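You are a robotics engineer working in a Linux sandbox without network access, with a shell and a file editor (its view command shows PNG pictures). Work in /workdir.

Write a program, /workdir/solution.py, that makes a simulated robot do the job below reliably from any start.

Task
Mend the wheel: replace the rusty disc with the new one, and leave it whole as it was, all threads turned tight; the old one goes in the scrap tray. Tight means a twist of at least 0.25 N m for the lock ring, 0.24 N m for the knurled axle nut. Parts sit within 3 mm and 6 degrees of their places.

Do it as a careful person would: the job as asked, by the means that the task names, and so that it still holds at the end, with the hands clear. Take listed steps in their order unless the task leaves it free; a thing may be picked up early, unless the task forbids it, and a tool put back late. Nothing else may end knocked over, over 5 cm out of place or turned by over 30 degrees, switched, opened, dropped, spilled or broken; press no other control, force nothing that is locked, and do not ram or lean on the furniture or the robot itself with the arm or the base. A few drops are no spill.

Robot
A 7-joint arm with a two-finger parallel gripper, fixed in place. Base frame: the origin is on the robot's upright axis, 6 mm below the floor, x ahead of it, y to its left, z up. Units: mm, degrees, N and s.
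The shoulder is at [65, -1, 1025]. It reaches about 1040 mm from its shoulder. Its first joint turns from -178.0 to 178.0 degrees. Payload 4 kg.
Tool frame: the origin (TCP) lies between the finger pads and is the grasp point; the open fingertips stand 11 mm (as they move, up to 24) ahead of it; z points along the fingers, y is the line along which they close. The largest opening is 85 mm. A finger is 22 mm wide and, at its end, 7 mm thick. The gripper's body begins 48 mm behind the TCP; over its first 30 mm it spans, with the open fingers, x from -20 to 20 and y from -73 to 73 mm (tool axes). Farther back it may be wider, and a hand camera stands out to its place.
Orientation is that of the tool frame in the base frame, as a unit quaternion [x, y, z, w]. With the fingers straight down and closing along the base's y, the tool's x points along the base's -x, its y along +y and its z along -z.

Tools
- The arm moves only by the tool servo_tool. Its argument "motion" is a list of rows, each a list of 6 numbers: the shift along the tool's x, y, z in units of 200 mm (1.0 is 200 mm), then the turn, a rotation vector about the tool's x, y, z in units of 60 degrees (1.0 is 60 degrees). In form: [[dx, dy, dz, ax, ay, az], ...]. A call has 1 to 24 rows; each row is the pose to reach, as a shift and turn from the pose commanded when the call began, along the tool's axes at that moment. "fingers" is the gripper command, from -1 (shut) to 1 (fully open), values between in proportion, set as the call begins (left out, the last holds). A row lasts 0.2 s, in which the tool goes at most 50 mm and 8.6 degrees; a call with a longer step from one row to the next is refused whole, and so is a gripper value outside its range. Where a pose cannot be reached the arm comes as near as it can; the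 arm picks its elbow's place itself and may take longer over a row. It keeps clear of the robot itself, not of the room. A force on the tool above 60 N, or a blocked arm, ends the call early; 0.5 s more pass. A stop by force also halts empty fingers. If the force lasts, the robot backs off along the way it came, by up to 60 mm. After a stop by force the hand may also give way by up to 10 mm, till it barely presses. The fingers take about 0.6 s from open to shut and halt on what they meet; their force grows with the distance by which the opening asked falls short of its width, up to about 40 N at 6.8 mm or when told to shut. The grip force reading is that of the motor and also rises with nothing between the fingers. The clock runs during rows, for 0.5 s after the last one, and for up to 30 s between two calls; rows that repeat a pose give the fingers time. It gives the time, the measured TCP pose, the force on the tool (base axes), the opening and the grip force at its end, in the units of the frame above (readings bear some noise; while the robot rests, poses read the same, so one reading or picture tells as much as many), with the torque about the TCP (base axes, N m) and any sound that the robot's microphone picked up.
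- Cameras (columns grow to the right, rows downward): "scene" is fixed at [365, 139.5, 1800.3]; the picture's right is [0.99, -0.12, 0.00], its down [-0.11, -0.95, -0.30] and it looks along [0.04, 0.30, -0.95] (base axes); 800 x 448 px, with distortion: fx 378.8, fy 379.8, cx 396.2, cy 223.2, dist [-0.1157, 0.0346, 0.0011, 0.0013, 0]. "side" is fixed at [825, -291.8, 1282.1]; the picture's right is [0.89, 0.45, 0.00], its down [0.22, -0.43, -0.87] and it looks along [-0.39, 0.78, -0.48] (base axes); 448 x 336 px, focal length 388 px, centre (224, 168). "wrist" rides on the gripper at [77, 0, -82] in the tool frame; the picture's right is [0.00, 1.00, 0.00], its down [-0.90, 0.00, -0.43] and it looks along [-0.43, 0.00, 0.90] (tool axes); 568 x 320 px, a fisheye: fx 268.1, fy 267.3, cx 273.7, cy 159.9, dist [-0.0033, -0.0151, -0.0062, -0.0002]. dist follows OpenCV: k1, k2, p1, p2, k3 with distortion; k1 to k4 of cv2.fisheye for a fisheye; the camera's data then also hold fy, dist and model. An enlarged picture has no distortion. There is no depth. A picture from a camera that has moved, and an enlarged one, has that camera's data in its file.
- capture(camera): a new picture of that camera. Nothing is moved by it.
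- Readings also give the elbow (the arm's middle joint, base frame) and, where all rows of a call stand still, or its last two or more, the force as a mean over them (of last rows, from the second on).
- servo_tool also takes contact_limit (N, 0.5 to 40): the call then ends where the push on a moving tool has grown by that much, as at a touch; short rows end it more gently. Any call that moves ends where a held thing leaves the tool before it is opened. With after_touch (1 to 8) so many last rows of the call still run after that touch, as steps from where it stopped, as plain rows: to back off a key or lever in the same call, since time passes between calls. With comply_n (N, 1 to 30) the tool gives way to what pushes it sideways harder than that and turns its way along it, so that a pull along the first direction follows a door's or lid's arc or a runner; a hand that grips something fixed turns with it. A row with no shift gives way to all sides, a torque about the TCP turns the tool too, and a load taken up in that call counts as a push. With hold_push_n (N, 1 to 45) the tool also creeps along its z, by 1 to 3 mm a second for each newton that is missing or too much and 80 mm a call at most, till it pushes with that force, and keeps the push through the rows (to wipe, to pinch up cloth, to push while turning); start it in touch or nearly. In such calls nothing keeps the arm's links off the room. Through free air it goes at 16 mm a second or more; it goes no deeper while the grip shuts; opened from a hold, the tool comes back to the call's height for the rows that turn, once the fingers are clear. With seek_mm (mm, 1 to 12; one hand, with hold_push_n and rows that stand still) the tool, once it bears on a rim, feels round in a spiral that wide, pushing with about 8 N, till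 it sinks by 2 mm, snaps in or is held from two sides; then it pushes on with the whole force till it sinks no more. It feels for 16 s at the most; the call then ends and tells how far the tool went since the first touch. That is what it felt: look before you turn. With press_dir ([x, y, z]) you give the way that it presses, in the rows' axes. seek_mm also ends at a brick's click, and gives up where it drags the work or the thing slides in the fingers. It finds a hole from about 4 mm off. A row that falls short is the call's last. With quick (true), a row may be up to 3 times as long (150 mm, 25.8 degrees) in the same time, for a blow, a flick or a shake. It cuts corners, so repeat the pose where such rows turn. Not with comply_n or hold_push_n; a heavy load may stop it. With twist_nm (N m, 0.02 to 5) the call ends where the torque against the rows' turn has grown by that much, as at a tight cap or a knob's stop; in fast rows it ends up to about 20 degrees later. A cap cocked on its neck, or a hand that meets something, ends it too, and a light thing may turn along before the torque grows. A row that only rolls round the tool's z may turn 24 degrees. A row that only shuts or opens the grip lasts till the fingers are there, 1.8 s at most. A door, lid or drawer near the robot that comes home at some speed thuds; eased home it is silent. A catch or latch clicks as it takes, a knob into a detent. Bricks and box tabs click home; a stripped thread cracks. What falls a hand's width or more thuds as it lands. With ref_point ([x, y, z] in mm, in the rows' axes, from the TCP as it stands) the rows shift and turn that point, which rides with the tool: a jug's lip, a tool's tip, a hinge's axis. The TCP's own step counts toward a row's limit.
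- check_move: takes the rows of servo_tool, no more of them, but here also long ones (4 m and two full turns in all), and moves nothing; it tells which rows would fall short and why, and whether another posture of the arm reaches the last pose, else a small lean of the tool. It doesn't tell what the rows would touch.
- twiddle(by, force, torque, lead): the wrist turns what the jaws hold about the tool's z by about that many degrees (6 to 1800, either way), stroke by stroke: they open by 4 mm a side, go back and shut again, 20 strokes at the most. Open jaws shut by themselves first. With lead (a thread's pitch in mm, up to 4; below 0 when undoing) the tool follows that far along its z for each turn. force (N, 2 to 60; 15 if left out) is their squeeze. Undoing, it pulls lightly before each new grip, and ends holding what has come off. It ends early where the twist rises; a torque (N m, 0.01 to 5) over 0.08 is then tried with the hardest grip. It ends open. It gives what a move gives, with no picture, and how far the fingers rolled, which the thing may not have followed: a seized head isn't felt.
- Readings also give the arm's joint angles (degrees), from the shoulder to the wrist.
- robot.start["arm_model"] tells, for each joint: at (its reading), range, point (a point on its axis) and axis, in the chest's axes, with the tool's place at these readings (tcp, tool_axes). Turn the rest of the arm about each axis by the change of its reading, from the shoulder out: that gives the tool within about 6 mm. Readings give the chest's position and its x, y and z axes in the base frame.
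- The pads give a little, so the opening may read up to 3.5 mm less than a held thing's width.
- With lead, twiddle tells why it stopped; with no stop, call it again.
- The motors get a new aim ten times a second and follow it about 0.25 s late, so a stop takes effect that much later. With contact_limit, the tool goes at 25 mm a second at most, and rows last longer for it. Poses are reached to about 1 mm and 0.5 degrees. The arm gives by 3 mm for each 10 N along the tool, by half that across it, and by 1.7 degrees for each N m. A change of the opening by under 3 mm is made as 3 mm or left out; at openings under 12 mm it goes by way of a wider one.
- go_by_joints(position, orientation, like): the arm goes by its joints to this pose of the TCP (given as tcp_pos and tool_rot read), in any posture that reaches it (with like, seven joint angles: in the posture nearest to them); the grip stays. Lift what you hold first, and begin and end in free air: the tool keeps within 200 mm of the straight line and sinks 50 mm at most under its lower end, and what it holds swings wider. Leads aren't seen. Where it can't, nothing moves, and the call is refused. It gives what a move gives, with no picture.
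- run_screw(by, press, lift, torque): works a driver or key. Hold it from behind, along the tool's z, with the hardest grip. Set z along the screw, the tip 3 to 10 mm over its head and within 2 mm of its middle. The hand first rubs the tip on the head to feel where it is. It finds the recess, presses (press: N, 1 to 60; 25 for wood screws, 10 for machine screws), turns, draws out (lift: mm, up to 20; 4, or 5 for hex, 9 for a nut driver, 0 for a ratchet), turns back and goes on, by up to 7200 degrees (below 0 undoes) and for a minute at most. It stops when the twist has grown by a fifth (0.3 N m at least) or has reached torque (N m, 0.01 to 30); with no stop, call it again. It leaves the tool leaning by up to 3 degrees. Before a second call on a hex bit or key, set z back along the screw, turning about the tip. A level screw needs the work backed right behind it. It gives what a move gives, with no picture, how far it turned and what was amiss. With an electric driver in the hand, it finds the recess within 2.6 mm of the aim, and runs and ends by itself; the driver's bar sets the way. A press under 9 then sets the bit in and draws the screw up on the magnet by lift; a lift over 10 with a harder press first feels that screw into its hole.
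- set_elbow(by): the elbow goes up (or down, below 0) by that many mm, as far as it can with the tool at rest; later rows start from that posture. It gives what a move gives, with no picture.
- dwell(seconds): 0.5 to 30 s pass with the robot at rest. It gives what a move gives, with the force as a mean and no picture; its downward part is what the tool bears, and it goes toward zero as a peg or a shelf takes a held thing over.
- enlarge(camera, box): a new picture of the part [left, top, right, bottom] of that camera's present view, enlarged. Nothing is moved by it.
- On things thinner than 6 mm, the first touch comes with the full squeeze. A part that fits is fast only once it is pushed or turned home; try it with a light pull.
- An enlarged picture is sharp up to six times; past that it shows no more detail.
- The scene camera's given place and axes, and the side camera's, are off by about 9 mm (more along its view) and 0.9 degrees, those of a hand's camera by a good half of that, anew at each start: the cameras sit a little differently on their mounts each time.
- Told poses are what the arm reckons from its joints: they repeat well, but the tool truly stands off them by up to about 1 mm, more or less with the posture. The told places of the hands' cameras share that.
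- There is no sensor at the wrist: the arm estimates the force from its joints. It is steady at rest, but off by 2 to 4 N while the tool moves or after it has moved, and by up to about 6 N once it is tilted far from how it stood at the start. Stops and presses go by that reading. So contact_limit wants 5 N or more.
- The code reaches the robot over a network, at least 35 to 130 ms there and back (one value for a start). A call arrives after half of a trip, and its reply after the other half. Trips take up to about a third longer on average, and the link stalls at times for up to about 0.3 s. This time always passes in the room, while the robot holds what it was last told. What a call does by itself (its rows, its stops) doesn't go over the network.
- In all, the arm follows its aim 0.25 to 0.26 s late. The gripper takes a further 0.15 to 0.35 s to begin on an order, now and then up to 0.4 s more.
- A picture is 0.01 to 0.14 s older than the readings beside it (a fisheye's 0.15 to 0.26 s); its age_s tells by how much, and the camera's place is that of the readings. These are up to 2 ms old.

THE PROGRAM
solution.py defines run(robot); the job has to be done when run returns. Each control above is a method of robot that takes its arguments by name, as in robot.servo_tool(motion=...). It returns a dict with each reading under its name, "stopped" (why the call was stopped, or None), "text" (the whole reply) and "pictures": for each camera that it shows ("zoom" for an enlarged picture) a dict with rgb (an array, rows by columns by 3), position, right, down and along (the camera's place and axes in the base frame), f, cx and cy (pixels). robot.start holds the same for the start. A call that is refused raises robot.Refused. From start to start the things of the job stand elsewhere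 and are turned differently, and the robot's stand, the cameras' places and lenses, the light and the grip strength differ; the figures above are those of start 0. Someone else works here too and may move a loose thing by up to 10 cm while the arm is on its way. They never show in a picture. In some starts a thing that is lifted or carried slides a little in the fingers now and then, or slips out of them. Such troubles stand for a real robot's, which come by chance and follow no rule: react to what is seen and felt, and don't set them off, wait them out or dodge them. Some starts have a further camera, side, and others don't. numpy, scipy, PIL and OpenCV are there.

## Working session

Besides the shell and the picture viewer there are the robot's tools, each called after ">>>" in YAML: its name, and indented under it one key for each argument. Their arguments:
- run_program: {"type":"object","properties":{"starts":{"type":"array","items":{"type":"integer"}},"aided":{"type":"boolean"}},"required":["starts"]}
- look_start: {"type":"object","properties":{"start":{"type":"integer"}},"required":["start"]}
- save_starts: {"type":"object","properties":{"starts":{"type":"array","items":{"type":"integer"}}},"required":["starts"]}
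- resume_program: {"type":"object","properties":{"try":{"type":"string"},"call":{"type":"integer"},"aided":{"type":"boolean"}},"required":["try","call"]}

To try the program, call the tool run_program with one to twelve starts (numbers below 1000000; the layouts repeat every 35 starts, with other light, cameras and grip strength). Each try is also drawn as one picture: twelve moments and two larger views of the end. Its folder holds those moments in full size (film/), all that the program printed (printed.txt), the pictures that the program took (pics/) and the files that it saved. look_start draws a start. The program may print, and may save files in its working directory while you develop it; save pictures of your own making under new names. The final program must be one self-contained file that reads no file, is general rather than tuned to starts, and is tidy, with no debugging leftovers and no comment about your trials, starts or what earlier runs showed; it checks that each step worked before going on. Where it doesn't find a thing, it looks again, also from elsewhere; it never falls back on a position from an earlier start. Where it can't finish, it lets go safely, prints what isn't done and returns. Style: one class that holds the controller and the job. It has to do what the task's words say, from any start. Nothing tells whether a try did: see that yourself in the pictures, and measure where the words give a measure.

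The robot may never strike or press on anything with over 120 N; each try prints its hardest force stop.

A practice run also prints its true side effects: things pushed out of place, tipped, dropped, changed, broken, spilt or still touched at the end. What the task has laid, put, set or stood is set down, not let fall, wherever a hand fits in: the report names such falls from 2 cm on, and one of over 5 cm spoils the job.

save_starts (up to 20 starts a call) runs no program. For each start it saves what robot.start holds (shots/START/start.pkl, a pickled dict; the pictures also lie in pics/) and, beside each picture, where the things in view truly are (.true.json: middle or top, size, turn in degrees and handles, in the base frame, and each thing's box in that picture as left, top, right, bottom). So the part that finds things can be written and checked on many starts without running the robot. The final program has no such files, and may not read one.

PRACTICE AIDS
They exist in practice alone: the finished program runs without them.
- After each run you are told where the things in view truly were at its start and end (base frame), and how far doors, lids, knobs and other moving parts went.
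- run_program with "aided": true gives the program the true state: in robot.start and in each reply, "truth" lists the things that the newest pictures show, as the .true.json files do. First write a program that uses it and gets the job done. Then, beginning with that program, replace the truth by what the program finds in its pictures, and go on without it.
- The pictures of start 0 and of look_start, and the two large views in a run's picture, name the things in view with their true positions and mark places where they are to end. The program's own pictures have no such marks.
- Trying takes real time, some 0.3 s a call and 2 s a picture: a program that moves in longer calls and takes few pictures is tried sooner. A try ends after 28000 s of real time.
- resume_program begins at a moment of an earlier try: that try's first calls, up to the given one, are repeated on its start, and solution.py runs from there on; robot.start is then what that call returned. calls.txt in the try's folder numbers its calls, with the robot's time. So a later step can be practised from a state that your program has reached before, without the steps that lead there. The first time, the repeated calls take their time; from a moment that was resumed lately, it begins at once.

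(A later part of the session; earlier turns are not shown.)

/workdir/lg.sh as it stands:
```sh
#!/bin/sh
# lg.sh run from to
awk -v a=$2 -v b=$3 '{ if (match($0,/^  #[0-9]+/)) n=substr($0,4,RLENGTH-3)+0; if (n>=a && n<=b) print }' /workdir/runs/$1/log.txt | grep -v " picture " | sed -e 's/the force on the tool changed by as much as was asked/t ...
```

```bash
cd /workdir && cat src/e_find.py src/f_handle.py
```

```text
    # ---------------------------------------------------------------- finding

    def distinct(self, guesses):
        """The best guess at each place, the best first."""
        kept = []
        for guess in sorted(guesses, key=lambda guess: -guess.score):
            if all(self.apart(guess.origin, other.origin) > guess.radius for other in kept):
                kept.append(guess)
        return kept

    def scan(self, view, thing, centre, reach, step, attitudes):
        """Rough guesses at a thing anywhere round a centre, the best first."""
        tile = step * (2 * round(50 / step) + 1)
        tiles = centre + self.grid((reach + tile / 2, reach + tile / 2, 0), tile)
        tiles = tiles[np.abs(self.apart(tiles, SHOULDER) - 650) < 350] + UP * thing.height / 2
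        guesses = self.search(view, thing, thing.sketch, attitudes, tiles, tile / 2, step)
        return self.distinct(guess for guess in guesses[:300] if self.plausible(view, guess))

    def place_stack(self):
        for part in self.stack:
            part.origin = self.wheel.origin + UP * part.level

    def fit_wheel(self, view, near, lift=6.0):
        """Fits the wheel's pose near a place; returns whether it is there."""
        wheel, whole = self.wheel, self.assembly()
        whole.origin = near
        if not self.fit(view, whole, 27, lift):
            return False
        wheel.axes, wheel.origin = whole.axes, np.r_[whole.origin[:2], near[2]]
        if not self.table:
            wheel.origin = whole.origin
        self.place_stack()
        return True

    def spot_wheel(self, view, height):
        """Looks for the wheel all over a view of a table at about that height."""
        guesses = self.scan(view, self.wheel, np.r_[SHOULDER[:2], height], 900, 5, [np.eye(3)])
        return any(self.fit_wheel(self.look(guess.origin + UP * DISC_SEAT, 120, settle=False),
                                  guess.origin, 28) for guess in guesses[:2])

    def spot_tray(self, view):
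        """Looks for the tray all over a view; three of its sides have to show."""
        tray, floor = self.tray, self.wheel.origin[2]
        centre = np.r_[view.tool.origin[:2], floor]
        for guess in self.scan(view, tray, centre, 400, 4, self.spins(tray, 12))[:2]:
            self.refine([view], guess, (6, 5, 4, 3, 2, 1, 0.5), 1e-3)
            print("== tray", round(guess.score, 2), round(self.shown(view, guess), 2), guess.origin)
            if guess.score * self.shown(view, guess) > 0.65 and abs(guess.origin[2] - floor) < 9:
                tray.axes, tray.origin = guess.axes, np.r_[guess.origin[:2], floor]
                return True
        return False

    def colours(self, view, points):
        """The logarithms of the picture's colours at points of the base frame."""
        pixels = np.clip(self.project(view, points) + 0.5, 0, np.array(view.image.shape[1::-1]) - 1)
        return np.log(view.image[pixels[:, 1].astype(int), pixels[:, 0].astype(int)])

    def reddish(self, view, thing, lines):
        """Whether a thing is mostly red or rusty along some lines on it."""
        points = lines[:, 0] @ thing.axes.T + thing.origin
        colours = self.colours(view, points[self.visible(view, points, self.besides(thing))])
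        return np.sum(colours[:, 0] - colours[:, 2] > 0.17) > len(colours) / 2

    def plausible(self, view, guess):
        """Whether a guess can be right: the tray is red, a part is above the table and clear of
        the other parts, and a disc shows its face, with or without rust."""
        if guess.name == self.wheel.name:
            return True
        if guess.name == self.tray.name:
            return self.reddish(view, guess, self.circle(80, 4, 36))
        if guess.radius > 60:
            ray = self.eye(view)[1] - guess.origin
            rusty = guess.name == self.old_disc.name
            if (ray @ guess.axes[:, 2] < 0.4 * np.linalg.norm(ray)
                    or self.reddish(view, guess, self.grooves) != rusty):
                return False
        return self.underside(guess) > self.wheel.origin[2] - 20 and all(
            np.linalg.norm(self.middle(guess) - self.middle(other)) > 8
            for other in self.besides(guess) if other not in (self.wheel, self.tray))

    def likely_places(self, view, part):
        """Guesses at a part on the table, the wheel or the axle, the best first."""
        wheel, likely = self.wheel.origin, []
        for other in map(copy, self.besides(part)):
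            other.edges = np.vstack([other.edges, other.sketch])
            for pixel in self.project(view, self.outline(view, other)[0]).round().astype(int):
                cv2.circle(view.unexplained, pixel.tolist(), 2, 0, cv2.FILLED)
        for centre, reach in ((np.r_[view.tool.origin[:2], wheel[2] + part.radius / 5], 380),
                              (wheel + UP * TYRE_TOP, 100), (wheel + UP * (AXLE_TIP - 20), 0)):
            for guess in self.scan(view, part, centre, reach, 2.5 if part.radius < 60 else 4,
                                   self.tumbles(part.steepest, 30))[:2 + reach // 70]:
                closer = self.sketches(view, part, self.middle(guess), 4 + part.radius / 6, 24,
                                       self.tumbles(part.steepest))
                likely += [guess for guess in closer[:10] if self.plausible(view, guess)][:1]
        return self.distinct(likely)

    def spot_part(self, view, part):
        """Looks for a part all over a view, and closely wherever it seems to be."""
        likely = self.likely_places(view, part)
        print("== likely", [(round(float(g.score), 2), self.middle(g).round()) for g in likely[:5]])
        for guess in likely[:4]:
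            close = self.look(self.middle(guess), part.radius + 20, settle=False)
            guess.edges = part.edges
            if (self.fit(close, guess, 8, 16, part.steepest) and self.plausible(close, guess)
                    and self.shown(close, guess) > 0.3):
                part.axes, part.origin = guess.axes, guess.origin
                return True
        return False

    def overviews(self, point):
        """Wide views from high up, no farther out than the wheel: round a point first, then
        round the wheel and to its sides."""
        wheel = self.wheel.origin
        height = wheel[2] + 225
        sides = [SHOULDER + self.turn(UP * turn) @ (wheel - SHOULDER) for turn in (35, -35)]
        self.travel(np.r_[self.aim.origin[:2], height], self.aim.yaw)
        if not self.held:
            self.set_opening(85)
        for centre in (point, wheel, *sides):
            heading = self.heading(centre)
            out = np.clip(self.apart(centre, SHOULDER), 440, self.apart(wheel, SHOULDER) + 60)
            station = np.r_[(SHOULDER + out * self.turn(UP * heading)[:, 0])[:2], height]
            for turn in sorted((-120, 0, 120), key=lambda turn: abs(heading + turn - self.aim.yaw)):
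                self.travel(station, heading + turn)
                yield self.look()

    def locate(self, thing):
        """Finds a thing that is not where it was."""
        wheel = self.wheel
        thing.lost = True
        for view in self.overviews(thing.origin):
            if (self.spot_wheel(view, wheel.origin[2]) if thing is wheel else
                    self.spot_tray(view) if thing is self.tray else self.spot_part(view, thing)):
                break
        else:
            raise LookupError(f"the {thing.name} was not found")
        thing.lost = False
        if thing in (self.nut, self.ring) and self.apart(thing.origin, wheel.origin) < 2.5:
            thing.level = thing.origin[2] - wheel.origin[2]
            if thing.level < thing.seat + thing.thread + 1.5:
                self.stack.append(thing)

    def find_wheel(self):
        """Finds the wheel anywhere: the scene camera says where to look first."""
        scene = self.make_view(self.robot.capture(camera="scene")["pictures"]["scene"])
        centre = np.r_[SHOULDER[:2], USUAL_TABLE_HEIGHT]
        guesses = self.scan(scene, self.wheel, centre, 900, 6, [np.eye(3)])
        for heading in [self.heading(guess.origin) for guess in guesses[:1]] + [45, 0, -45, 90, 135]:
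            self.swing_to(heading, centre[2])
            if self.spot_wheel(self.look(), centre[2]):
                return
        raise self.Mishap("the wheel was not found")

    def calibrate(self):
        """Finds the error of the camera's mount from views all round the axle, and the wheel's
        height by a touch on the axle's tip. Returns wide views of the table."""
        wheel, views, seen_at, wide = self.wheel, [], [], []
        heading = self.heading(wheel.origin)
        stations = [(turn, (0, 0, -210)) for turn in (110, 0, -110)]
        stations += [(-45, (-70, 70, -180)), (45, (-70, -70, -180)), (150, (0, 0, -180))]
        stations += [(turn, (0, 0, -158)) for turn in range(150, -151, -60)]
        for turn, offset in stations:
            point = wheel.origin + self.attitude(heading + turn) @ offset
            self.move(point, heading + turn)
            view = self.look(wheel.origin + UP * 80, 85)
            if not self.fit_wheel(view, wheel.origin, 16):
                raise self.Mishap("the wheel was lost from view")
            views.append(view)
            seen_at.append(wheel.origin)
            wheel.origin = np.mean(seen_at, axis=0)
            if offset[2] < -200:
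                wide.append(self.look(settle=False))
        whole = self.assembly()
        self.refine(views, whole, (2, 2, 2, 1, 1, 0.6, 0.4), 0.1, np.array(seen_at))
        if whole.score < SURE:
            self.camera_error = np.zeros(6)
            raise self.Mishap("the views of the wheel do not agree")
        wheel.origin = whole.origin
        self.move(wheel.origin + UP * (AXLE_TIP + 45), heading - 90)
        self.set_opening(0)
        if self.feel(wheel.origin + UP * (AXLE_TIP + 8), step=2.0):
            raise self.Mishap("the axle was not where it was seen")
        error = self.tool.origin[2] + PAD_GIVE - self.fingertips(0) - AXLE_TIP - wheel.origin[2]
        print("== cal", whole.score, error, self.camera_error, wheel.origin)
        self.camera_error[:3] += error * UP @ views[0].axes
        wheel.origin = wheel.origin + error * UP
        self.place_stack()
        self.rise()
        return wide

    def map_table(self, views):
        """Marks where the views show bare table, the room at each place, and what stands behind."""
        cells = self.wheel.origin + self.grid((600, 600, 0), 5)
        open_ground = np.ones(len(cells), bool)
        for thing in self.besides():
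            open_ground &= self.apart(cells, thing.origin) > thing.radius + 25
        round_wheel = self.apart(cells, self.wheel.origin) < 2 * TYRE_RADIUS
        votes = np.zeros(len(cells))
        for view in views:
            seen = open_ground & self.visible(view, cells, self.besides())
            colour = self.colours(view, cells)
            colour -= np.median(colour[seen & round_wheel], axis=0)
            shade = colour.mean(axis=1)
            plain = (np.abs(shade) < 0.17) & (np.abs(colour - shade[:, None]).max(axis=1) < 0.05)
            votes += seen * np.where(plain, 1.0, -0.9)
        foreign = (votes < 0).astype(np.uint8).reshape(round(np.sqrt(len(cells))), -1)
        foreign = cv2.morphologyEx(foreign, cv2.MORPH_OPEN, np.ones((3, 3), np.uint8))
        room = 5 * cv2.distanceTransform(1 - foreign, cv2.DIST_L2, 5).ravel()
        behind = self.apart(cells, SHOULDER) > self.apart(self.wheel.origin, SHOULDER) + 100
        self.table = Record(cells=cells[votes > 0], room=room[votes > 0],
                            tall=cells[behind & (room == 5)])

    def free_spot(self, part):
        """A bare place on the table, in reach and near the part, with room for the fingers."""
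        cells = self.table.cells
        margin = np.minimum(self.table.room - part.radius - 20, 685 - self.apart(cells, SHOULDER))
        for other in self.besides(part):
            margin = np.minimum(margin, self.apart(cells, other.origin) - other.radius
                                - max(part.radius + 20, 65))
        merit = (np.minimum(self.table.room, 130) + 10 * np.minimum(margin, 0)
                 - 0.3 * self.apart(cells, part.origin))
        if margin[merit.argmax()] < -20:
            raise self.Mishap(f"there is no room for the {part.name}")
        return cells[merit.argmax()].copy()

    def survey(self):
        """Finds the wheel, the tray, the new disc and the room on the table."""
        self.find_wheel()
        views = self.calibrate()
        for thing, spins in ((self.new_disc, 1), (self.tray, 9)):
            guesses = [guess for view in views for guess in self.scan(
                view, thing, self.wheel.origin, 480, 4, self.spins(thing, spins))
                if self.apart(guess.origin, self.wheel.origin) > TYRE_RADIUS]
            thing.origin = max(guesses, key=lambda guess: guess.score, default=self.wheel).origin
            self.locate(thing)
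        self.map_table(views)

    # ---------------------------------------------------------------- handling

    @staticmethod
    def span(part, axes):
        """A part's size between fingers that are held so."""
        return part.height if abs(part.axes[:, 2] @ axes[:, 1]) > 0.7 else part.width

    def grip(self, part):
        """Shuts the fingers on a part, which from then on rides with the tool."""
        self.servo([np.zeros(6)], fingers=-1.0)
        if not -4.5 < self.tool.opening - self.span(part, self.tool.axes) < 2:
            raise self.Mishap(f"the fingers missed the {part.name}")
        self.note_hold(part)

    def note_hold(self, part):
        self.held = part
        self.hold = Record(axes=self.tool.axes.T @ part.axes, width=self.tool.opening,
                           origin=(part.origin - self.tool.origin) @ self.tool.axes)

    def release(self):
        self.held = None
        self.set_opening(self.hold.width + 14)

    def upright_lean(self):
        """The lean of the tool at which the held part stands upright, if there is one."""
        x, y, z = self.hold.axes[:, 2]
        return np.degrees(np.arctan2(x, -z)) if abs(y) < 0.7 else 0.0

    def look_at_held(self):
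        """Looks how the held part sits between the fingers; returns whether it was made out."""
        part = self.held
        found = self.fit(self.look(self.middle(part), part.radius + 14), part, 6, 6, 25)
        self.note_hold(part)
        return found

    def clearance(self, point, axes, part):
        """The least gap between the hand, lowered to a pose, and everything other than a part."""
        boxes = np.vstack([self.hand_boxes(part.width + 14),
                           [((20, -30, -125), (100, 30, -65)), ((-45, -45, -HAND), (45, 45, -110))]])
        lattice = self.grid((2, 2, 2), 1) / 4 + 0.5
        points = (boxes[:, :1] + lattice * (boxes[:, 1:] - boxes[:, :1])).reshape(-1, 3)
        points, gaps = points @ axes.T + point, []
        for thing in self.besides(part):
            x, y, z = ((points - thing.origin) @ thing.axes).T
            off = np.hypot(x, y)
            for inner, outer, _, high in thing.solids:
                aside = np.maximum(inner - off, off - outer)
                gaps.append(np.maximum(np.where(aside > 1, aside, -np.inf), z - high).min())
        spine = point + np.array([[55, 0, -95], [0, 0, -100], [0, 0, -200], [0, 0, -HAND]]) @ axes.T
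        behind = self.apart(self.table.tall[:, None], spine).min(initial=np.inf)
        return min(*gaps, behind / 3)

    def choose_pose(self, part, options):
        """Of the options (cost, TCP, yaw, lean), the one in reach that suits best."""
        best = None
        for cost, point, yaw, lean in sorted(options, key=lambda option: option[0]):
            if best and cost > best[0]:
                break
            axes, heading = self.attitude(yaw, lean), self.heading(point)
            turn = self.wrap(yaw - heading)
            above = np.r_[point[:2], max(point[2], self.clear_height(point, lean))]
            if abs(turn) < SWING and self.reachable(point, axes) and self.reachable(above, axes):
                squeeze = max(0, 25 - self.clearance(point, axes, part))
                cost += 0.02 * abs(turn) + 0.12 * squeeze ** 2
                if best is None or cost < best[0]:
                    best = cost, point, heading + turn, lean
        if best is None:
            raise self.Mishap(f"the place of the {part.name} is out of reach")
        print("== pose", np.round(best[0], 1), best[1], round(best[2]), round(best[3]))
        return best[1:]

    def grip_point(self, part, axes, shift=0.0):
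        """The TCP at which the fingers, held so and shifted across their width, take as much of
        a part as they can."""
        axis = part.axes[:, 2] * -np.sign(part.axes[:, 2] @ axes[:, 2])
        x, _, z = axis @ axes
        tip = self.fingertips(self.span(part, axes))
        if -z < 0.69:
            return self.middle(part) - axes @ [shift, 0, tip - 6]
        corner = np.clip(shift - 19 * x, -8, 8)
        height = part.grip_from + 2 + 11 * abs(x) + corner * x
        point = self.middle(part) + axis * (height - part.height / 2) - axes @ [corner, 0, tip]
        if self.apart(point, self.wheel.origin) < 25:
            point[2] = max(point[2], self.wheel.origin[2] + AXLE_TIP - PALM)
        return point

    def grip_options(self, part):
        """The ways to grip a part as it lies; the sooner it can stand upright, the cheaper."""
        level = abs(part.axes[2, 2]) > np.cos(np.radians(6))
        first = self.heading(part.origin) if level else self.bearing(part.axes[:, 2])
        at_wheel = self.apart(part.origin, self.wheel.origin) < TYRE_RADIUS + 35
        for turn, lean in product(range(0, 360, 15), range(LEANS[0], LEANS[1] + 1, 5)):
            axes = self.attitude(first + turn, lean)
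            x, y, z = part.axes[:, 2] @ axes
            upright = np.degrees(np.arctan2(x, -z))
            cost = 0.3 * abs(lean) + 25 * sum(np.trace(axes.T @ failed) > 2.7
                                              for failed in self.failed_grips)
            if abs(y) < 0.27 and (part.radius < 60 or abs(upright) < 46):
                cost += (30 * (abs(upright) > 6) + 0.2 * abs(upright) + 100 * abs(y)
                         + 0.5 * abs(upright - np.clip(upright, *LEANS)))
            elif abs(y) > 0.94 and part.radius < 60 and at_wheel:
                cost += 100
            else:
                continue
            for shift in range(-6, 7, 2):
                yield cost + shift ** 2 / 2, self.grip_point(part, axes, shift), first + turn, lean

    def look_again(self, part):
        """Fits a loose part afresh where it was."""
        view = self.look(self.middle(part), part.radius + 25)
        if not self.fit(view, part, 12, 10, part.steepest):
            part.lost = True
            raise self.Mishap(f"the {part.name} is not where it was")
        if self.tilt(part) < 3:
            self.fit(view, part, 2)

    def pick_up(self, part):
        """Takes a part from where it lies."""
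        self.set_opening(85)
        for _ in range(3):
            point, yaw, lean = self.choose_pose(part, self.grip_options(part))
            axes, before = self.attitude(yaw, lean), part.axes[:, 2]
            shift = point - self.grip_point(part, axes)
            self.travel(point, yaw, lean)
            self.failed_grips.append(axes)
            self.look_again(part)
            if part.axes[:, 2] @ before > 0.995:
                break
        self.set_opening(self.span(part, axes) + 12)
        point = self.grip_point(part, axes) + shift
        self.move(np.r_[point[:2], self.aim.origin[2]])
        if self.feel(point + UP * 24, step=5):
            self.look_again(part)
            point = self.grip_point(part, axes) + shift
            self.move(np.r_[point[:2], self.aim.origin[2]])
            if not self.feel(point, step=3):
                self.move(self.aim.origin + UP)
        if self.aim.origin[2] > point[2] + 8 - part.grip_from:
            raise self.Mishap(f"the fingers met something on their way to the {part.name}")
        self.grip(part)
        if not self.move(self.aim.origin + UP * 15, step=3, contact_limit=14):
            self.release()
            raise self.Mishap(f"the {part.name} is stuck")
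        self.rise()
        self.failed_grips = []

    def set_down(self, part, spot):
        """Lowers the held part at a spot, as upright as can be, lets go and looks at it."""
        upright, heading, options = self.upright_lean(), self.heading(spot), []
        middle = self.hold.origin + self.hold.axes[:, 2] * part.height / 2
        for turn, more in product(range(-150, 151, 15), range(-15, 31, 3)):
            lean = np.clip(upright + more, *LEANS)
            point = spot + UP * part.height / 2 - self.attitude(heading + turn, lean) @ middle
            options.append((3 * abs(more), point, heading + turn, lean))
        point, yaw, lean = self.choose_pose(part, options)
        self.travel(point, yaw, lean)
        if self.feel(np.r_[point[:2], self.aim.origin[2] + spot[2] + 12 - self.underside(part)], 5):
            self.feel(point - UP * 4, step=1.5)
        gap = self.underside(part) - spot[2]
        print("== gap", part.name, round(gap, 1))
        if gap > 11:
            return False
        self.move(self.aim.origin + UP * 0.7)
        self.release()
        part.origin = part.origin - UP * max(gap, 0)
        self.move(self.aim.origin + UP * 45, step=25)
        self.look_again(part)
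        return True

    def park(self, part):
        """Stands the held part on the table; one that is left on its side is taken again."""
        for _ in range(4):
            spot = self.free_spot(part)
            if not self.set_down(part, spot):
                self.table.room[self.apart(self.table.cells, spot) < 70] = 0
            elif self.tilt(part) < 10:
                return
            else:
                self.pick_up(part)
        raise self.Mishap(f"the {part.name} could not be stood on the table")
```

```bash
cd /workdir && cat src/g_axle.py src/h_job.py spy.py body_drop.py
```

```text
    # ---------------------------------------------------------------- work on the axle

    def look_at_wheel(self):
        """Fits the wheel afresh, from where the hand is; returns the view."""
        view = self.look(self.wheel.origin + UP * 80, 80)
        if not self.fit_wheel(view, self.wheel.origin):
            self.wheel.lost = True
            raise self.Mishap("the wheel is not where it was")
        return view

    def measure(self, part, doubt):
        """Looks at the wheel, and at the level of a part on it, known to within the doubt."""
        view = self.look_at_wheel()
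        if part.radius < 60:
            view = self.look(self.middle(part), part.radius + 10 + doubt, settle=False)
        if not self.fit(view, part, doubt) or self.apart(part.origin, self.wheel.origin) > 2.5:
            self.stack.remove(part)
            part.lost = True
            raise self.Mishap(f"the {part.name} was not seen on the axle")
        part.level = part.origin[2] - self.wheel.origin[2]
        print("== level", part.name, round(part.level, 2), (part.origin - self.wheel.origin)[:2], round(self.bearing(self.wheel.axes[:, 0]), 1), round(self.bearing(part.axes[:, 0]), 1))
        self.place_stack()

    def axle_grip(self, part):
        return self.grip_point(part, self.attitude(0))

    def grip_on_axle(self, part, turn):
        """Grips a part on the axle, centred on what the camera sees, with the wrist so turned."""
        yaw = self.heading(self.wheel.origin) + turn
        if np.linalg.norm(self.aim.origin - self.axle_grip(part)) > 8:
            self.set_opening(85)
            self.travel(self.wheel.origin, yaw)
            self.measure(part, 6)
            self.set_opening(part.width + 14)
            self.move(self.wheel.origin + UP * (AXLE_TIP + 25))
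            if not self.feel(self.axle_grip(part) + UP * 2, step=5):
                raise self.Mishap(f"the fingers met something on their way to the {part.name}")
        else:
            self.roll(yaw - self.aim.yaw)
        self.measure(part, 2.5)
        self.move(self.axle_grip(part), yaw, 0.0, step=3)
        self.grip(part)

    def take_off(self, part):
        """Undoes the top part of the stack, if it is threaded, and lifts it off the axle."""
        lead = part.pitch * 2 * SWING / 360
        for _ in range(14):
            self.grip_on_axle(part, -SWING if part.pitch else 0)
            if part.pitch:
                self.roll(2 * SWING, rise=lead)
            part.level += lead
            if part.level > part.seat + part.thread - 1:
                here = self.aim.origin
                if self.move(here + UP * 7, step=1, contact_limit=TOUCH if part.pitch else 14):
                    self.stack.remove(part)
                    self.rise()
                    return
                self.move(here)
            self.release()
        raise self.Mishap(f"the {part.name} does not come off")

    def wriggle(self, twist):
        """Eases the held part over an edge: a light push, in small circles and twists."""
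        aim, phase = self.aim, np.linspace(0, np.pi, 21)[1:]
        circles = 1.2 * np.sin(phase) * np.exp(5j * phase)
        self.follow(np.r_[aim.origin, aim.yaw, aim.lean] + np.c_[
            circles.real, circles.imag, -1.5 - phase / 2, twist * np.sin(2 * phase), 0 * phase])

    def put_on(self, part):
        """Lowers the held part over the axle, to its seat or to the start of its thread."""
        wheel, disc = self.wheel, part.radius > 60
        if -self.hold.axes[2, 2] < np.cos(np.radians(7)):
            self.park(part)
            self.pick_up(part)
        yaw = self.heading(wheel.origin) - 45 * disc
        if disc:
            spin = self.bearing(part.axes[:, 0]) + yaw - self.aim.yaw
            yaw += self.wrap(self.bearing(wheel.axes[:, 0]) - spin, 60)
        hover = UP * (AXLE_TIP + 12)
        self.travel(wheel.origin + hover + self.attitude(yaw)
                    @ (([-70, 70, 0] if disc else [-25, 0, 0]) - self.hold.origin), yaw)
        print("== hold before", self.hold.origin, self.upright_lean())
        if not self.look_at_held() or -self.hold.axes[2, 2] < np.cos(np.radians(12)):
            self.park(part)
            raise self.Mishap(f"the {part.name} did not sit well in the fingers")
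        print("== hold after", self.hold.origin, self.upright_lean(), self.hold.axes[1, 2])
        self.look_at_wheel()
        print("== wheel", wheel.origin, self.bearing(wheel.axes[:, 0]))
        if disc:
            yaw += self.wrap(self.bearing(wheel.axes[:, 0]) - self.bearing(part.axes[:, 0]), 60)
        lean = self.upright_lean()
        centred = wheel.origin - self.attitude(yaw, lean) @ self.hold.origin
        self.move(centred + hover, yaw, lean, step=20)
        entry = part.seat + part.thread
        lowest = max(entry - 2.5, wheel.origin[2] + AXLE_TIP - PALM - centred[2])
        self.feel(centred + UP * (lowest + 9), step=3)
        for wriggles_left in (2, 1, 0):
            self.feel(centred + UP * lowest, step=1.5)
            print("== depth", part.name, round(part.origin[2] - wheel.origin[2], 1), round(lowest, 1))
            if part.origin[2] - wheel.origin[2] < max(entry + 2.5, lowest + 1.5):
                break
            if not wriggles_left:
                raise self.Mishap(f"the {part.name} did not go down the axle")
            self.wriggle(3.0 * disc)
        self.release()
        self.stack.append(part)
        part.level = entry
        if disc:
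            self.move(wheel.origin + UP * 160, lean=0.0, step=25)
        else:
            self.move(self.axle_grip(part), lean=0.0)
        self.measure(part, 3)
        if part.level > entry + 1.5:
            raise self.Mishap(f"the {part.name} has not gone home")

    def tighten(self, part):
        """Screws a part down, stroke by stroke, till it is on its seat and resists the turn."""
        lead, at_seat = part.pitch * 2 * SWING / 360, 0
        for _ in range(16):
            self.grip_on_axle(part, SWING)
            left = part.level - part.seat
            at_seat += left < 1
            if left > lead + 0.9:
                free = self.roll(-2 * SWING, rise=-lead, twist_nm=TIGHT)
            else:
                free = all(self.roll(-0.6 * SWING, rise=-0.3 * min(lead, max(left, 0)), step=4.5,
                                     twist_nm=TIGHT) for _ in range(3))
            firm = not free and not self.roll(-24, step=2, twist_nm=TIGHT - 0.05)
            part.level = max(part.seat, part.origin[2] - self.wheel.origin[2])
            self.release()
            if firm or at_seat == 3:
                self.measure(part, 2.5)
                if part.level < part.seat + 1.2:
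                    return
        raise self.Mishap(f"the {part.name} does not get tight")

    # ---------------------------------------------------------------- the job

    def back_off(self):
        """Gets the hand clear; a part that is still on the axle is left there."""
        self.adopt_pose()
        if self.held in self.stack:
            self.release()
        elif not self.held:
            self.set_opening(self.tool.opening + 14)
        if self.wheel.origin is not None:
            self.rise()

    def insist(self, step, *arguments):
        """Does a step, afresh after each mishap; whatever was lost is looked for first."""
        for attempt in range(1, ATTEMPTS + 1):
            try:
                if attempt > 1:
                    self.back_off()
                for thing in self.things:
                    if thing.lost and self.table:
                        self.locate(thing)
                return step(*arguments)
            except (self.Mishap, self.robot.Refused) as mishap:
                if attempt == ATTEMPTS:
                    raise
                print(f"Trying again: {mishap}.")

    def fetch(self, part):
        if part in self.stack:
            self.take_off(part)
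        elif not self.held:
            self.pick_up(part)

    def remove(self, part):
        self.fetch(part)
        self.park(part)

    def scrap(self, disc):
        self.fetch(disc)
        self.set_down(disc, self.tray.origin + UP * 4)
        self.locate(self.tray)
        x, y, z = (disc.origin - self.tray.origin) @ self.tray.axes
        print("== in tray", x, y, z, self.tilt(disc))
        if max(abs(x), abs(y)) > 25 or z > 10 or self.tilt(disc) > 6:
            raise self.Mishap(f"the {disc.name} is not in the tray")

    def refit(self, part):
        if part not in self.stack or part.level > part.seat + part.thread + 1.5:
            self.fetch(part)
            self.put_on(part)
        if part.pitch:
            self.tighten(part)

    def withdraw(self):
        """Puts down whatever is held, at worst right where the hand is, and takes the hand away."""
        for last_resort in (False, False, True):
            with suppress(self.Mishap, self.robot.Refused):
                self.back_off()
                if self.held and last_resort:
                    self.feel(np.r_[self.aim.origin[:2], self.wheel.origin[2]])
                    self.release()
                elif self.held:
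                    self.park(self.held)
                if self.table:
                    self.rise()
                    self.travel(self.aim.origin + UP * 50, self.aim.yaw)
                return

    def mend(self):
        """Does the whole job, or says what is left of it."""
        steps = [("find the wheel, the new disc and the tray", self.survey),
                 ("take off the axle nut", self.remove, self.nut),
                 ("take off the spacer", self.remove, self.spacer),
                 ("take off the lock ring", self.remove, self.ring),
                 ("lay the rusty disc in the scrap tray", self.scrap, self.old_disc),
                 ("fit the new disc", self.refit, self.new_disc),
                 ("screw the lock ring tight", self.refit, self.ring),
                 ("put the spacer back", self.refit, self.spacer),
                 ("screw the axle nut tight", self.refit, self.nut)]
        try:
            while steps:
                self.insist(*steps[0][1:])
                del steps[0]
            print("The wheel is mended.")
        except (self.Mishap, self.robot.Refused, LookupError, ValueError) as reason:
            print(f"Stopped: {reason}. Not done: {'; '.join(step[0] for step in steps)}.")
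        self.withdraw()


import pickle, builtins, time as _time
np.set_printoptions(precision=2, suppress=True, linewidth=200)
_log = open('log.txt', 'w')
def print(*a):
    builtins.print(*a, file=_log, flush=True)
    if not str(a[0]).startswith(('  ', '==')): builtins.print(*a, '#%d' % Spy.n)
class Spy:
    n = 0
    def __init__(s, robot):
        s._r = robot; s.start = robot.start; s.Refused = robot.Refused; s.views = []; s.last = None; s.truth = {}
    def __getattr__(s, name):
        f = getattr(s._r, name)
        def call(**kw):
            r = f(**kw); Spy.n += 1
            for th in r.get('truth', []) or []:
                if 'centre' in th or th['name'] not in s.truth:
                    old = s.truth.get(th['name'], {})
                    if 'centre' in old and np.linalg.norm(np.subtract(old['centre'], th['centre'])) > 1.5: print('    truth', th['name'], th['centre'], th['yaw'], th['tilt'])
                    s.truth[th['name']] = th
            if 'tcp_pos' in r:
                s.last = {k: v for k, v in r.items() if k not in ('pictures', 'truth')}
                if name != 'dwell':
                    R = Rotation.from_quat(r['tool_rot']).as_matrix()
                    o = {k[:7]: (round(v, 2) if isinstance(v, float) else v) for k, v in kw.items() if k not in ('motion', 'position', 'orientation', 'like')}
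                    print('  #%d %.0fs' % (s.n, r['time']), r['tcp_pos'], 'y%.1f' % (np.degrees(np.arctan2(R[1, 1], R[0, 1])) + 90), np.degrees(R[:2, 2]).round(1), 'F', r['wrist_force'], 'Tz', r['wrist_torque'][2], 'g', r['grip_width'], r['grip_force'], o if o else '')
                std = ('time', 'tcp_pos', 'tool_rot', 'wrist_force', 'wrist_torque', 'grip_width', 'grip_force', 'joint angles', 'elbow', 'chest', 'joints allow', 'mean force', 'stops so far', 'truth')
                for l in r['text'].split('\n'):
                    if not l.startswith(std): print('      |', l[:300].split('; the commanded pose')[0])
            for cam, p in (r.get('pictures') or {}).items():
                print('  #%d picture %d %s' % (s.n, len(s.views), cam))
                s.views.append((cam, {k: v for k, v in p.items() if k != 'rgb'}, s.last, r.get('truth')))
            return r
        return call

class Dropper:
    """practice only: lets the held part go at a random row of a carry"""
    def __init__(s, spy):
        s.spy = spy; s.start = spy.start; s.Refused = spy.Refused; s.m = None; s.plan = {}
        s.rng = np.random.default_rng(int(abs(np.sum(spy.start['pictures']['scene']['position'])) * 10) + SALT)
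    def __getattr__(s, name): return getattr(s.spy, name)
    def servo_tool(s, **kw):
        m = s.m
        if m and m.held and m.held not in m.stack and set(kw) == {'motion'}:
            key = m.held.name, m.new_disc in m.stack
            if key not in s.plan:
                s.plan[key] = int(s.rng.integers(*((4, 30) if key[1] else (2, 22)))) if s.rng.random() < (P_DISC if m.held.radius > 60 else P_SMALL) else 10 ** 6
            rows = np.array(kw['motion']); k = s.plan[key]; s.plan[key] -= len(rows)
            if k < len(rows):
                s.plan[key] = 10 ** 6
                if k: s.spy.servo_tool(motion=rows[:k].tolist())
                a = rows[k - 1] if k else np.zeros(6); R = Rotation.from_rotvec(a[3:] * 60, degrees=True)
                rest = [np.r_[R.inv().apply(r[:3] - a[:3]), (R.inv() * Rotation.from_rotvec(r[3:] * 60, degrees=True)).as_rotvec(degrees=True) / 60].tolist() for r in rows[k:k + 4]]
                s.spy.servo_tool(motion=rest, fingers=float((m.hold.width + 7) / 42.5 - 1))
                r = dict(s.spy.servo_tool(motion=[[0] * 6], fingers=-1.0))
                print('DROP', key, [(t['centre'], t['tilt']) for t in s.spy.truth.values() if t['name'].endswith(m.held.name)], 'wheel', m.wheel.origin.round())
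                r['stopped'] = 'the held thing left the tool'
                return r
        return s.spy.servo_tool(**kw)

SALT, P_SMALL, P_DISC = 1, 0.6, 0.6
def run(robot):
    import traceback
    spy = Spy(robot); d = Dropper(spy); m = WheelMender(d); d.m = m
    try:
        m.mend()
    except Exception as e:
        print(traceback.format_exc()); print('FAILED', e)
    print('  cpu', _time.process_time(), 'cal', m.camera_error)
    pickle.dump((m.camera_error, [(t.axes, t.origin) for t in m.things]), open('state.pkl', 'wb'))
    pickle.dump(spy.views, open('views.pkl', 'wb'))
    for t in spy.truth.values(): print('  ', t)
```

```bash
cd /workdir && ls runs | tail -8; ./lg.sh 024_start42 95 140
```

```text
023_start32
023_start33
024_start16
024_start36
024_start37
024_start40
024_start41
024_start42
== fit wheel 0.84 [424.25 405.91 807.41] 0.0 0
== fit axle nut 0.88 [423.95 405.3 866.08] 0.0 0
== level axle nut 123.5 [-0.31 -0.61] 12.5 -86.4
 #98 151s [424.0, 405.9, 885.9] y243.2 [-0.2 -0.1] F [-0.1, 1.6, -0.8] Tz 0.11 g 45.2 0.0 
 #99 152s [424.3, 405.8, 885.9] y243.2 [-0. -0.2] F [1.1, 1.1, -0.9] Tz 0.13 g 30.8 43.4 {'fingers': -1.0}
 #100 158s [424.3, 405.7, 887.5] y213.4 [ 0.3 -0. ] F [0.6, 0.4, -1.1] Tz 0.11 g 30.8 44.0 
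 #101 160s [424.3, 405.7, 887.5] y213.2 [0.2 0.1] F [1.1, 0.3, -2.1] Tz 0.15 g 30.8 43.8 {'contact': 8.0}
 | stopped in row 6: touch
 #102 160s [424.3, 405.7, 887.5] y213.2 [0.2 0.1] F [1.2, 0.2, 1.3] Tz 0.17 g 30.8 43.3 
 #103 161s [424.3, 405.8, 886.2] y213.2 [0.2 0.1] F [1.1, 1.3, -0.4] Tz 0.03 g 45.2 0.0 {'fingers': 0.05}
 #104 167s [424.5, 406.5, 886.5] y243.0 [0.2 0.3] F [0.2, 1.6, 0.7] Tz 0.03 g 45.2 0.0 
== fit wheel 0.85 [424.22 405.73 807.57] 0.0 0
== fit axle nut 0.9 [423.93 405.25 867.59] 0.0 0
== level axle nut 125.01 [-0.29 -0.48] 12.6 -116.3
 #108 169s [424.6, 405.6, 886.1] y242.9 [-0.2 -0.1] F [1.0, 2.1, -0.5] Tz -0.06 g 45.2 0.0 
 #109 170s [424.1, 405.5, 886.7] y242.9 [-0.3 -0. ] F [1.0, 1.5, 1.1] Tz -0.05 g 30.8 44.0 {'fingers': -1.0}
 #110 176s [424.1, 405.6, 888.3] y212.9 [0.1 0. ] F [-2.0, -0.5, 0.1] Tz -0.12 g 30.8 43.8 
 #111 177s [424.0, 405.6, 888.3] y212.8 [0.2 0.2] F [-1.0, 0.2, -1.5] Tz -0.08 g 30.8 43.5 {'contact': 8.0}
 | stopped in row 6: touch
 #112 178s [424.0, 405.5, 888.3] y212.8 [0.2 0.2] F [-0.7, 0.5, -0.3] Tz -0.07 g 30.8 43.8 
 #113 179s [424.1, 405.6, 888.4] y212.8 [0.2 0.2] F [-0.6, 1.0, 0.2] Tz -0.1 g 45.2 0.1 {'fingers': 0.05}
 #114 185s [424.9, 406.0, 888.5] y242.8 [ 0. -0.3] F [0.7, 1.3, 1.5] Tz -0.02 g 45.2 0.0 
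== fit wheel 0.86 [424.31 405.75 807.49] 0.0 0
== fit axle nut 0.88 [424.02 405.28 868.9 ] 0.0 0
== level axle nut 126.32 [-0.29 -0.48] 12.5 -146.4
 #118 187s [424.5, 406.1, 888.7] y242.9 [-0.1 -0.3] F [-0.2, 0.9, 2.1] Tz -0.05 g 45.2 0.1 
 #119 188s [424.3, 405.9, 888.5] y242.9 [-0.1 -0.3] F [-0.4, 1.0, 2.1] Tz -0.04 g 30.8 44.0 {'fingers': -1.0}
 truth knurled axle nut [425.0, 405.0, 869.0] -147.0 0
 #120 194s [424.8, 405.5, 889.5] y213.2 [-0.2 0.2] F [-0.5, 1.3, -0.7] Tz -0.11 g 30.8 44.0 
 truth knurled axle nut [425.0, 405.0, 876.0] -147.0 0
 #121 196s [424.6, 405.6, 896.6] y213.0 [-0.1 0.2] F [0.8, 0.6, -1.0] Tz 0.02 g 30.8 43.7 {'contact': 8.0}
 truth knurled axle nut [424.0, 405.0, 897.0] -147.0 0
 #122 197s [424.3, 405.3, 917.5] y213.0 [-0.1 0.2] F [-1.7, 0.1, 0.0] Tz -0.13 g 30.8 43.5 
== pose 1.2 [534.22 220.94 762.18] -35 0
 truth knurled axle nut [452.0, 359.0, 897.0] 151.0 0
 #123 199s [451.5, 358.9, 917.5] y151.0 [-0.1 0.3] F [0.7, 1.1, -0.4] Tz -0.01 g 30.8 43.8 
 truth knurled axle nut [455.0, 354.0, 812.0] 145.0 0
 #124 200s [465.8, 335.7, 902.5] y119.8 [-0.1 0.1] F [-0.4, 0.9, 0.6] Tz 0.05 g 38.1 0.1 {'fingers': -0.11}
 | heard: thud
 #125 202s [465.3, 336.4, 902.6] y119.8 [-0.1 0.1] F [0.2, 1.1, 1.4] Tz 0.05 g 0.0 33.2 {'fingers': -1.0}
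DROP ('axle nut', False) [([455.0, 354.0, 812.0], 0)] wheel [424. 406. 736.]
Trying again: the axle nut slipped out of the fingers.
 #126 203s [465.3, 336.4, 902.6] y119.8 [-0.1 0.1] F [0.2, 1.1, 1.3] Tz 0.05 g 13.9 0.1 {'fingers': -0.67}
 #127 204s [464.9, 336.0, 961.7] y119.8 [-0.1 0.1] F [1.1, 1.6, -0.1] Tz -0.05 g 13.9 0.1 
 #128 206s [464.8, 336.3, 961.6] y119.8 [-0.1 0.1] F [1.2, 0.9, 0.1] Tz -0.06 g 85.2 0.2 {'fingers': 1.0}
 #129 207s [465.3, 335.9, 961.5] y159.8 [-0.1 0.4] F [0.3, 0.7, -0.4] Tz 0.01 g 85.2 0.1 
== likely [(0.69, array([669., 771., 754.])), (0.64, array([572., 712., 735.])), (0.57, array([459., 353., 809.])), (0.5, array([522., 626., 746.])), (0.49, array([732., 
== fit axle nut 0.79 [633.26 718.62 792.08] 1.5 210
== pose 112.1 [629.53 710.24 812.88] 66 40
 truth leaflet [746.0, 683.0, 869.0] -43.0 0
 #133 231s [632.7, 708.2, 848.2] y65.7 [15.6 33.6] F [-2.8, -6.2, 7.4] Tz -0.51 g 86.0 0.0 
 truth leaflet [747.0, 685.0, 869.0] -42.0 0
== fit axle nut 0.69 [632.89 719.25 806.25] 89.7 210
Trying again: the place of the axle nut is out of reach.
 #136 235s [627.3, 711.5, 852.5] y66.4 [14.4 33.8] F [-0.6, 0.2, 1.0] Tz 0.07 g 85.7 0.3 
Trying again: the place of the axle nut is out of reach.
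 #137 236s [628.0, 711.2, 859.8] y66.4 [15. 33.9] F [0.3, -0.4, 0.3] Tz 0.16 g 85.2 0.0 
Trying again: the place of the axle nut is out of reach.
Trying again: the place of the axle nut is out of reach.
Trying again: the place of the axle nut is out of reach.
Trying again: the place of the axle nut is out of reach.
Trying again: the place of the axle nut is out of reach.
Trying again: the place of the axle nut is out of reach.
Trying again: the place of the axle nut is out of reach.
Trying again: the place of the axle nut is out of reach.
Stopped: the place of the axle nut is out of reach. Not done: take off the axle nut; take off the spacer; take off the lock ring; lay the rusty disc in the scrap tray; fi
 #138 240s [499.5, 547.5, 909.8] y66.4 [-0.2 -0.3] F [0.4, 0.3, 2.0] Tz -0.02 g 85.2 0.0 
 cpu 47.187880931 cal [ 2.39 -1.98 -2.15 -0.1 0.15 -0.02]
 {'name': 'rear scooter wheel', 'centre': [424.0, 406.0, 808.0], 'size': [312.0, 312.0, 143.0], 'yaw': -47.0, 'tilt': 0, 'foot_top_z': [736.0, 879.0]}
 {'name': 'new disc', 'centre': [202.0, 636.0, 742.0], 'size': [135.0, 135.0, 12.0], 'yaw': 85.0, 'tilt': 0, 'foot_top_z': [736.0, 748.0]}
 {'name': 'axle spacer', 'centre': [424.0, 406.0, 841.0], 'size': [29.0, 29.0, 24.0], 'yaw': -47.0, 'tilt': 0, 'foot_top_z': [829.0, 853.0]}
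 {'name': 'lock ring', 'centre': [424.0, 406.0, 821.0], 'size': [41.0, 41.0, 12.0], 'yaw': -47.0, 'tilt': 0, 'foot_top_z': [815.0, 827.0]}
 {'name': 'knurled axle nut', 'centre': [455.0, 354.0, 812.0], 'size': [31.0, 31.0, 13.0], 'yaw': 145.0, 'tilt': 0, 'foot_top_z': [805.0, 818.0]}
 {'name': 'rusty disc', 'centre': [424.0, 406.0, 809.0], 'size': [135.0, 135.0, 12.0], 'yaw': -47.0, 'tilt': 0, 'foot_top_z': [803.0, 815.0]}
 {'name': 'scrap tray', 'centre': [733.0, 219.0, 750.0], 'size': [190.0, 190.0, 28.0], 'yaw': -37.0, 'tilt': 0, 'foot_top_z': [736.0, 764.0]}
 {'name': 'leaflet', 'centre': [748.0, 686.0, 869.0], 'size': [420.0, 193.0, 265.0], 'yaw': -42.0, 'tilt': 0, 'foot_top_z': [736.0, 1002.0]}
```

```bash
cd /workdir && cat t25.py; cat off.py; grep -n "picture" runs/024_start42/log.txt | head -60; ls runs/024_start42/pics | head -70
```

```text
# first guesses of the survey, and the colour margins
from t22 import *
from multiprocessing import Pool
cv2.setNumThreads(1)
def one(run):
    log=open(f'runs/{run}/log.txt').read()
    if '== cal' not in log or not os.path.exists(f'runs/{run}/state.pkl'): return
    W=[int(a) for a in re.findall(r'#(\d+) picture \d+ wrist',log.split('== cal')[0])][-3:]
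    try:
        m,_,_=state_at(run,calls_of(run,'0-90')[-1]); views=[state_at(run,c)[1] for c in W]
    except Exception as e: return
    if m.tray.origin is None or m.new_disc.origin is None: return
    out=run; tr=m.tray.origin,m.new_disc.origin
    for th,lines in ((m.new_disc,m.grooves),(m.old_disc,m.grooves),(m.tray,m.circle(80,4,36))):
        cs=[]
        for v in views:
            P=lines[:,0]@th.axes.T+th.origin; P=P[m.visible(v,P,m.besides(th))]
            if len(P)>10: c=m.colours(v,P); cs.append(np.median(c[:,0]-c[:,2]))
        out+=' %s %.2f'%(th.name[:3],(max if th is m.new_disc else min)(cs,default=np.nan))
    m.tray.origin=m.new_disc.origin=None; m.tray.axes=np.eye(3)
    for thing,spins,true in ((m.new_disc,1,tr[1]),(m.tray,9,tr[0])):
        G=[g for v in views for g in m.scan(v,thing,m.wheel.origin,480,4,m.spins(thing,spins)) if m.apart(g.origin,m.wheel.origin)>TYRE_RADIUS]
        out+=' | %.2f/%.2f'%(max([g.score for g in G if m.apart(g.origin,true)<25],default=0),max([g.score for g in G if m.apart(g.origin,true)>25],default=0)); thing.origin=true
    return out.replace('0.','.')
import os
runs={}
for f in sorted(glob.glob('runs/01[7-9]*')+glob.glob('runs/02[013-9]*')): runs[f.split('start')[1]]=f.split('/')[1]
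with Pool(2) as p: print('\n'.join(r for r in p.map(one,runs.values()) if r))
# offline helpers
import pickle,json,glob,sys,time,numpy as np,cv2
from scipy.spatial.transform import Rotation
np.set_printoptions(precision=2,suppress=True,linewidth=200)
src=''.join(open(f).read() for f in sorted(glob.glob('/workdir/'+__import__('os').environ.get('SRC','src')+'/[a-y]_*.py')))
exec(compile(src,'core','exec'))
def blank():
    m=WheelMender.__new__(WheelMender); m.make_things(); m.camera_error=np.zeros(6); m.stack=[m.old_disc,m.ring,m.spacer,m.nut]; m.held=m.hold=m.table=None; return m
def tool_of(r): return Record(axes=Rotation.from_quat(r['tool_rot']).as_matrix(),origin=np.array(r['tcp_pos'],float),opening=r['grip_width'])
def load(n):
    pic,r=pickle.load(open('/workdir/runs/'+n+'.pkl','rb')); v=WheelMender.make_view(pic,tool_of(r)); v.rgb=pic['rgb']; return v
def shot(i,cam='scene'):
    s=pickle.load(open(f'/workdir/shots/{i}/start.pkl','rb')); t={}
    for th in json.load(open(f'/workdir/shots/{i}/pics/000_scene.true.json'))['things']: t.setdefault(th['name'],th)
    v=WheelMender.make_view(s['pictures'][cam],tool_of(s) if cam=='wrist' else None); v.rgb=s['pictures'][cam]['rgb']; return v,t
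def paint(m,v,things,size=568,im=None):
    im=v.rgb[:,:,::-1].copy() if im is None else im
    for th in things:
        P,n=m.outline(v,th)
        if len(P)==0: continue
        off,w=m.edge_offsets(v,P,n,3); sc=m.resolution(v,th.origin)
        for q,o in zip(m.project(v,P),off): cv2.circle(im,tuple((q*16).astype(int)),14,(0,255,0) if abs(o)<1+.08*sc else (255,0,255),-1,cv2.LINE_AA,4)
    k=size/max(im.shape[:2]); return cv2.resize(im,None,fx=k,fy=k,interpolation=cv2.INTER_AREA)
def sheet(ims,cols=3,name='/workdir/pics/a.png'):
    H=max(i.shape[0] for i in ims); W=max(i.shape[1] for i in ims)
    ims=[cv2.copyMakeBorder(i,0,H-i.shape[0],0,W-i.shape[1],0) for i in ims]
    while len(ims)%cols: ims.append(ims[0]*0)
    cv2.imwrite(name,np.vstack([np.hstack(ims[i:i+cols]) for i in range(0,len(ims),cols)]))
def yaw_of(th): return np.degrees(np.arctan2(th.axes[1,0],th.axes[0,0]))
def tilt_of(th): return np.degrees(th.axes[:2,2])
def run_views(run):
    L=pickle.load(open(f'/workdir/runs/{run}/views.pkl','rb'))
    files=sorted(glob.glob(f'/workdir/runs/{run}/pics/*.png')); files=[f for f in files if not f.split('/')[-1].startswith('000_')]
    files.sort(key=lambda f:int(f.split('/')[-1].split('_')[0])); files=files[len(files)-len(L):]
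    def get(k):
        cam,p,r,tr=L[k]; p=dict(p,rgb=cv2.imread(files[k])[:,:,::-1].copy())
        v=WheelMender.make_view(p,tool_of(r) if np.linalg.norm(np.array(p['position'])-r['tcp_pos'])<150 else None); v.rgb=p['rgb']; v.truth={t['name']:t for t in tr or []}; v.file=files[k]; v.r=r; return v
    get.n=len(L); return get
1:  #3 picture 0 wrist
2:  #4 picture 1 scene
5:  #8 picture 2 wrist
6:  #9 picture 3 zoom
9:  #12 picture 4 zoom
11:  #13 picture 5 wrist
13:  #16 picture 6 zoom
15:  #17 picture 7 wrist
17:  #20 picture 8 zoom
19:  #21 picture 9 wrist
21:  #24 picture 10 zoom
24:  #27 picture 11 zoom
27:  #30 picture 12 zoom
30:  #33 picture 13 zoom
33:  #36 picture 14 zoom
36:  #39 picture 15 zoom
39:  #42 picture 16 zoom
42:  #45 picture 17 zoom
45:  #48 picture 18 zoom
56:  #57 picture 19 wrist
58:  #58 picture 20 zoom
63:  #63 picture 21 wrist
66:  #66 picture 22 zoom
68:  #67 picture 23 zoom
74:  #72 picture 24 zoom
76:  #73 picture 25 zoom
85:  #80 picture 26 zoom
87:  #81 picture 27 zoom
95:  #88 picture 28 zoom
97:  #89 picture 29 zoom
106:  #96 picture 30 zoom
108:  #97 picture 31 zoom
119:  #106 picture 32 zoom
121:  #107 picture 33 zoom
132:  #116 picture 34 zoom
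134:  #117 picture 35 zoom
158:  #131 picture 36 wrist
160:  #132 picture 37 zoom
166:  #135 picture 38 zoom
000_scene.json
000_scene.png
000_side.json
000_side.png
000_wrist.json
000_wrist.png
003_wrist.json
003_wrist.png
004_scene.json
004_scene.png
008_wrist.json
008_wrist.png
009_zoom.json
009_zoom.png
013_zoom.json
013_zoom.png
014_wrist.json
014_wrist.png
018_zoom.json
018_zoom.png
019_wrist.json
019_wrist.png
022_zoom.json
022_zoom.png
023_wrist.json
023_wrist.png
027_zoom.json
027_zoom.png
031_zoom.json
031_zoom.png
034_zoom.json
034_zoom.png
038_zoom.json
038_zoom.png
041_zoom.json
041_zoom.png
045_zoom.json
045_zoom.png
048_zoom.json
048_zoom.png
052_zoom.json
052_zoom.png
055_zoom.json
055_zoom.png
067_wrist.json
067_wrist.png
068_zoom.json
068_zoom.png
076_wrist.json
076_wrist.png
080_zoom.json
080_zoom.png
081_zoom.json
081_zoom.png
087_zoom.json
087_zoom.png
088_zoom.json
088_zoom.png
097_zoom.json
097_zoom.png
098_zoom.json
098_zoom.png
107_zoom.json
107_zoom.png
108_zoom.json
108_zoom.png
117_zoom.json
117_zoom.png
118_zoom.json
118_zoom.png
```

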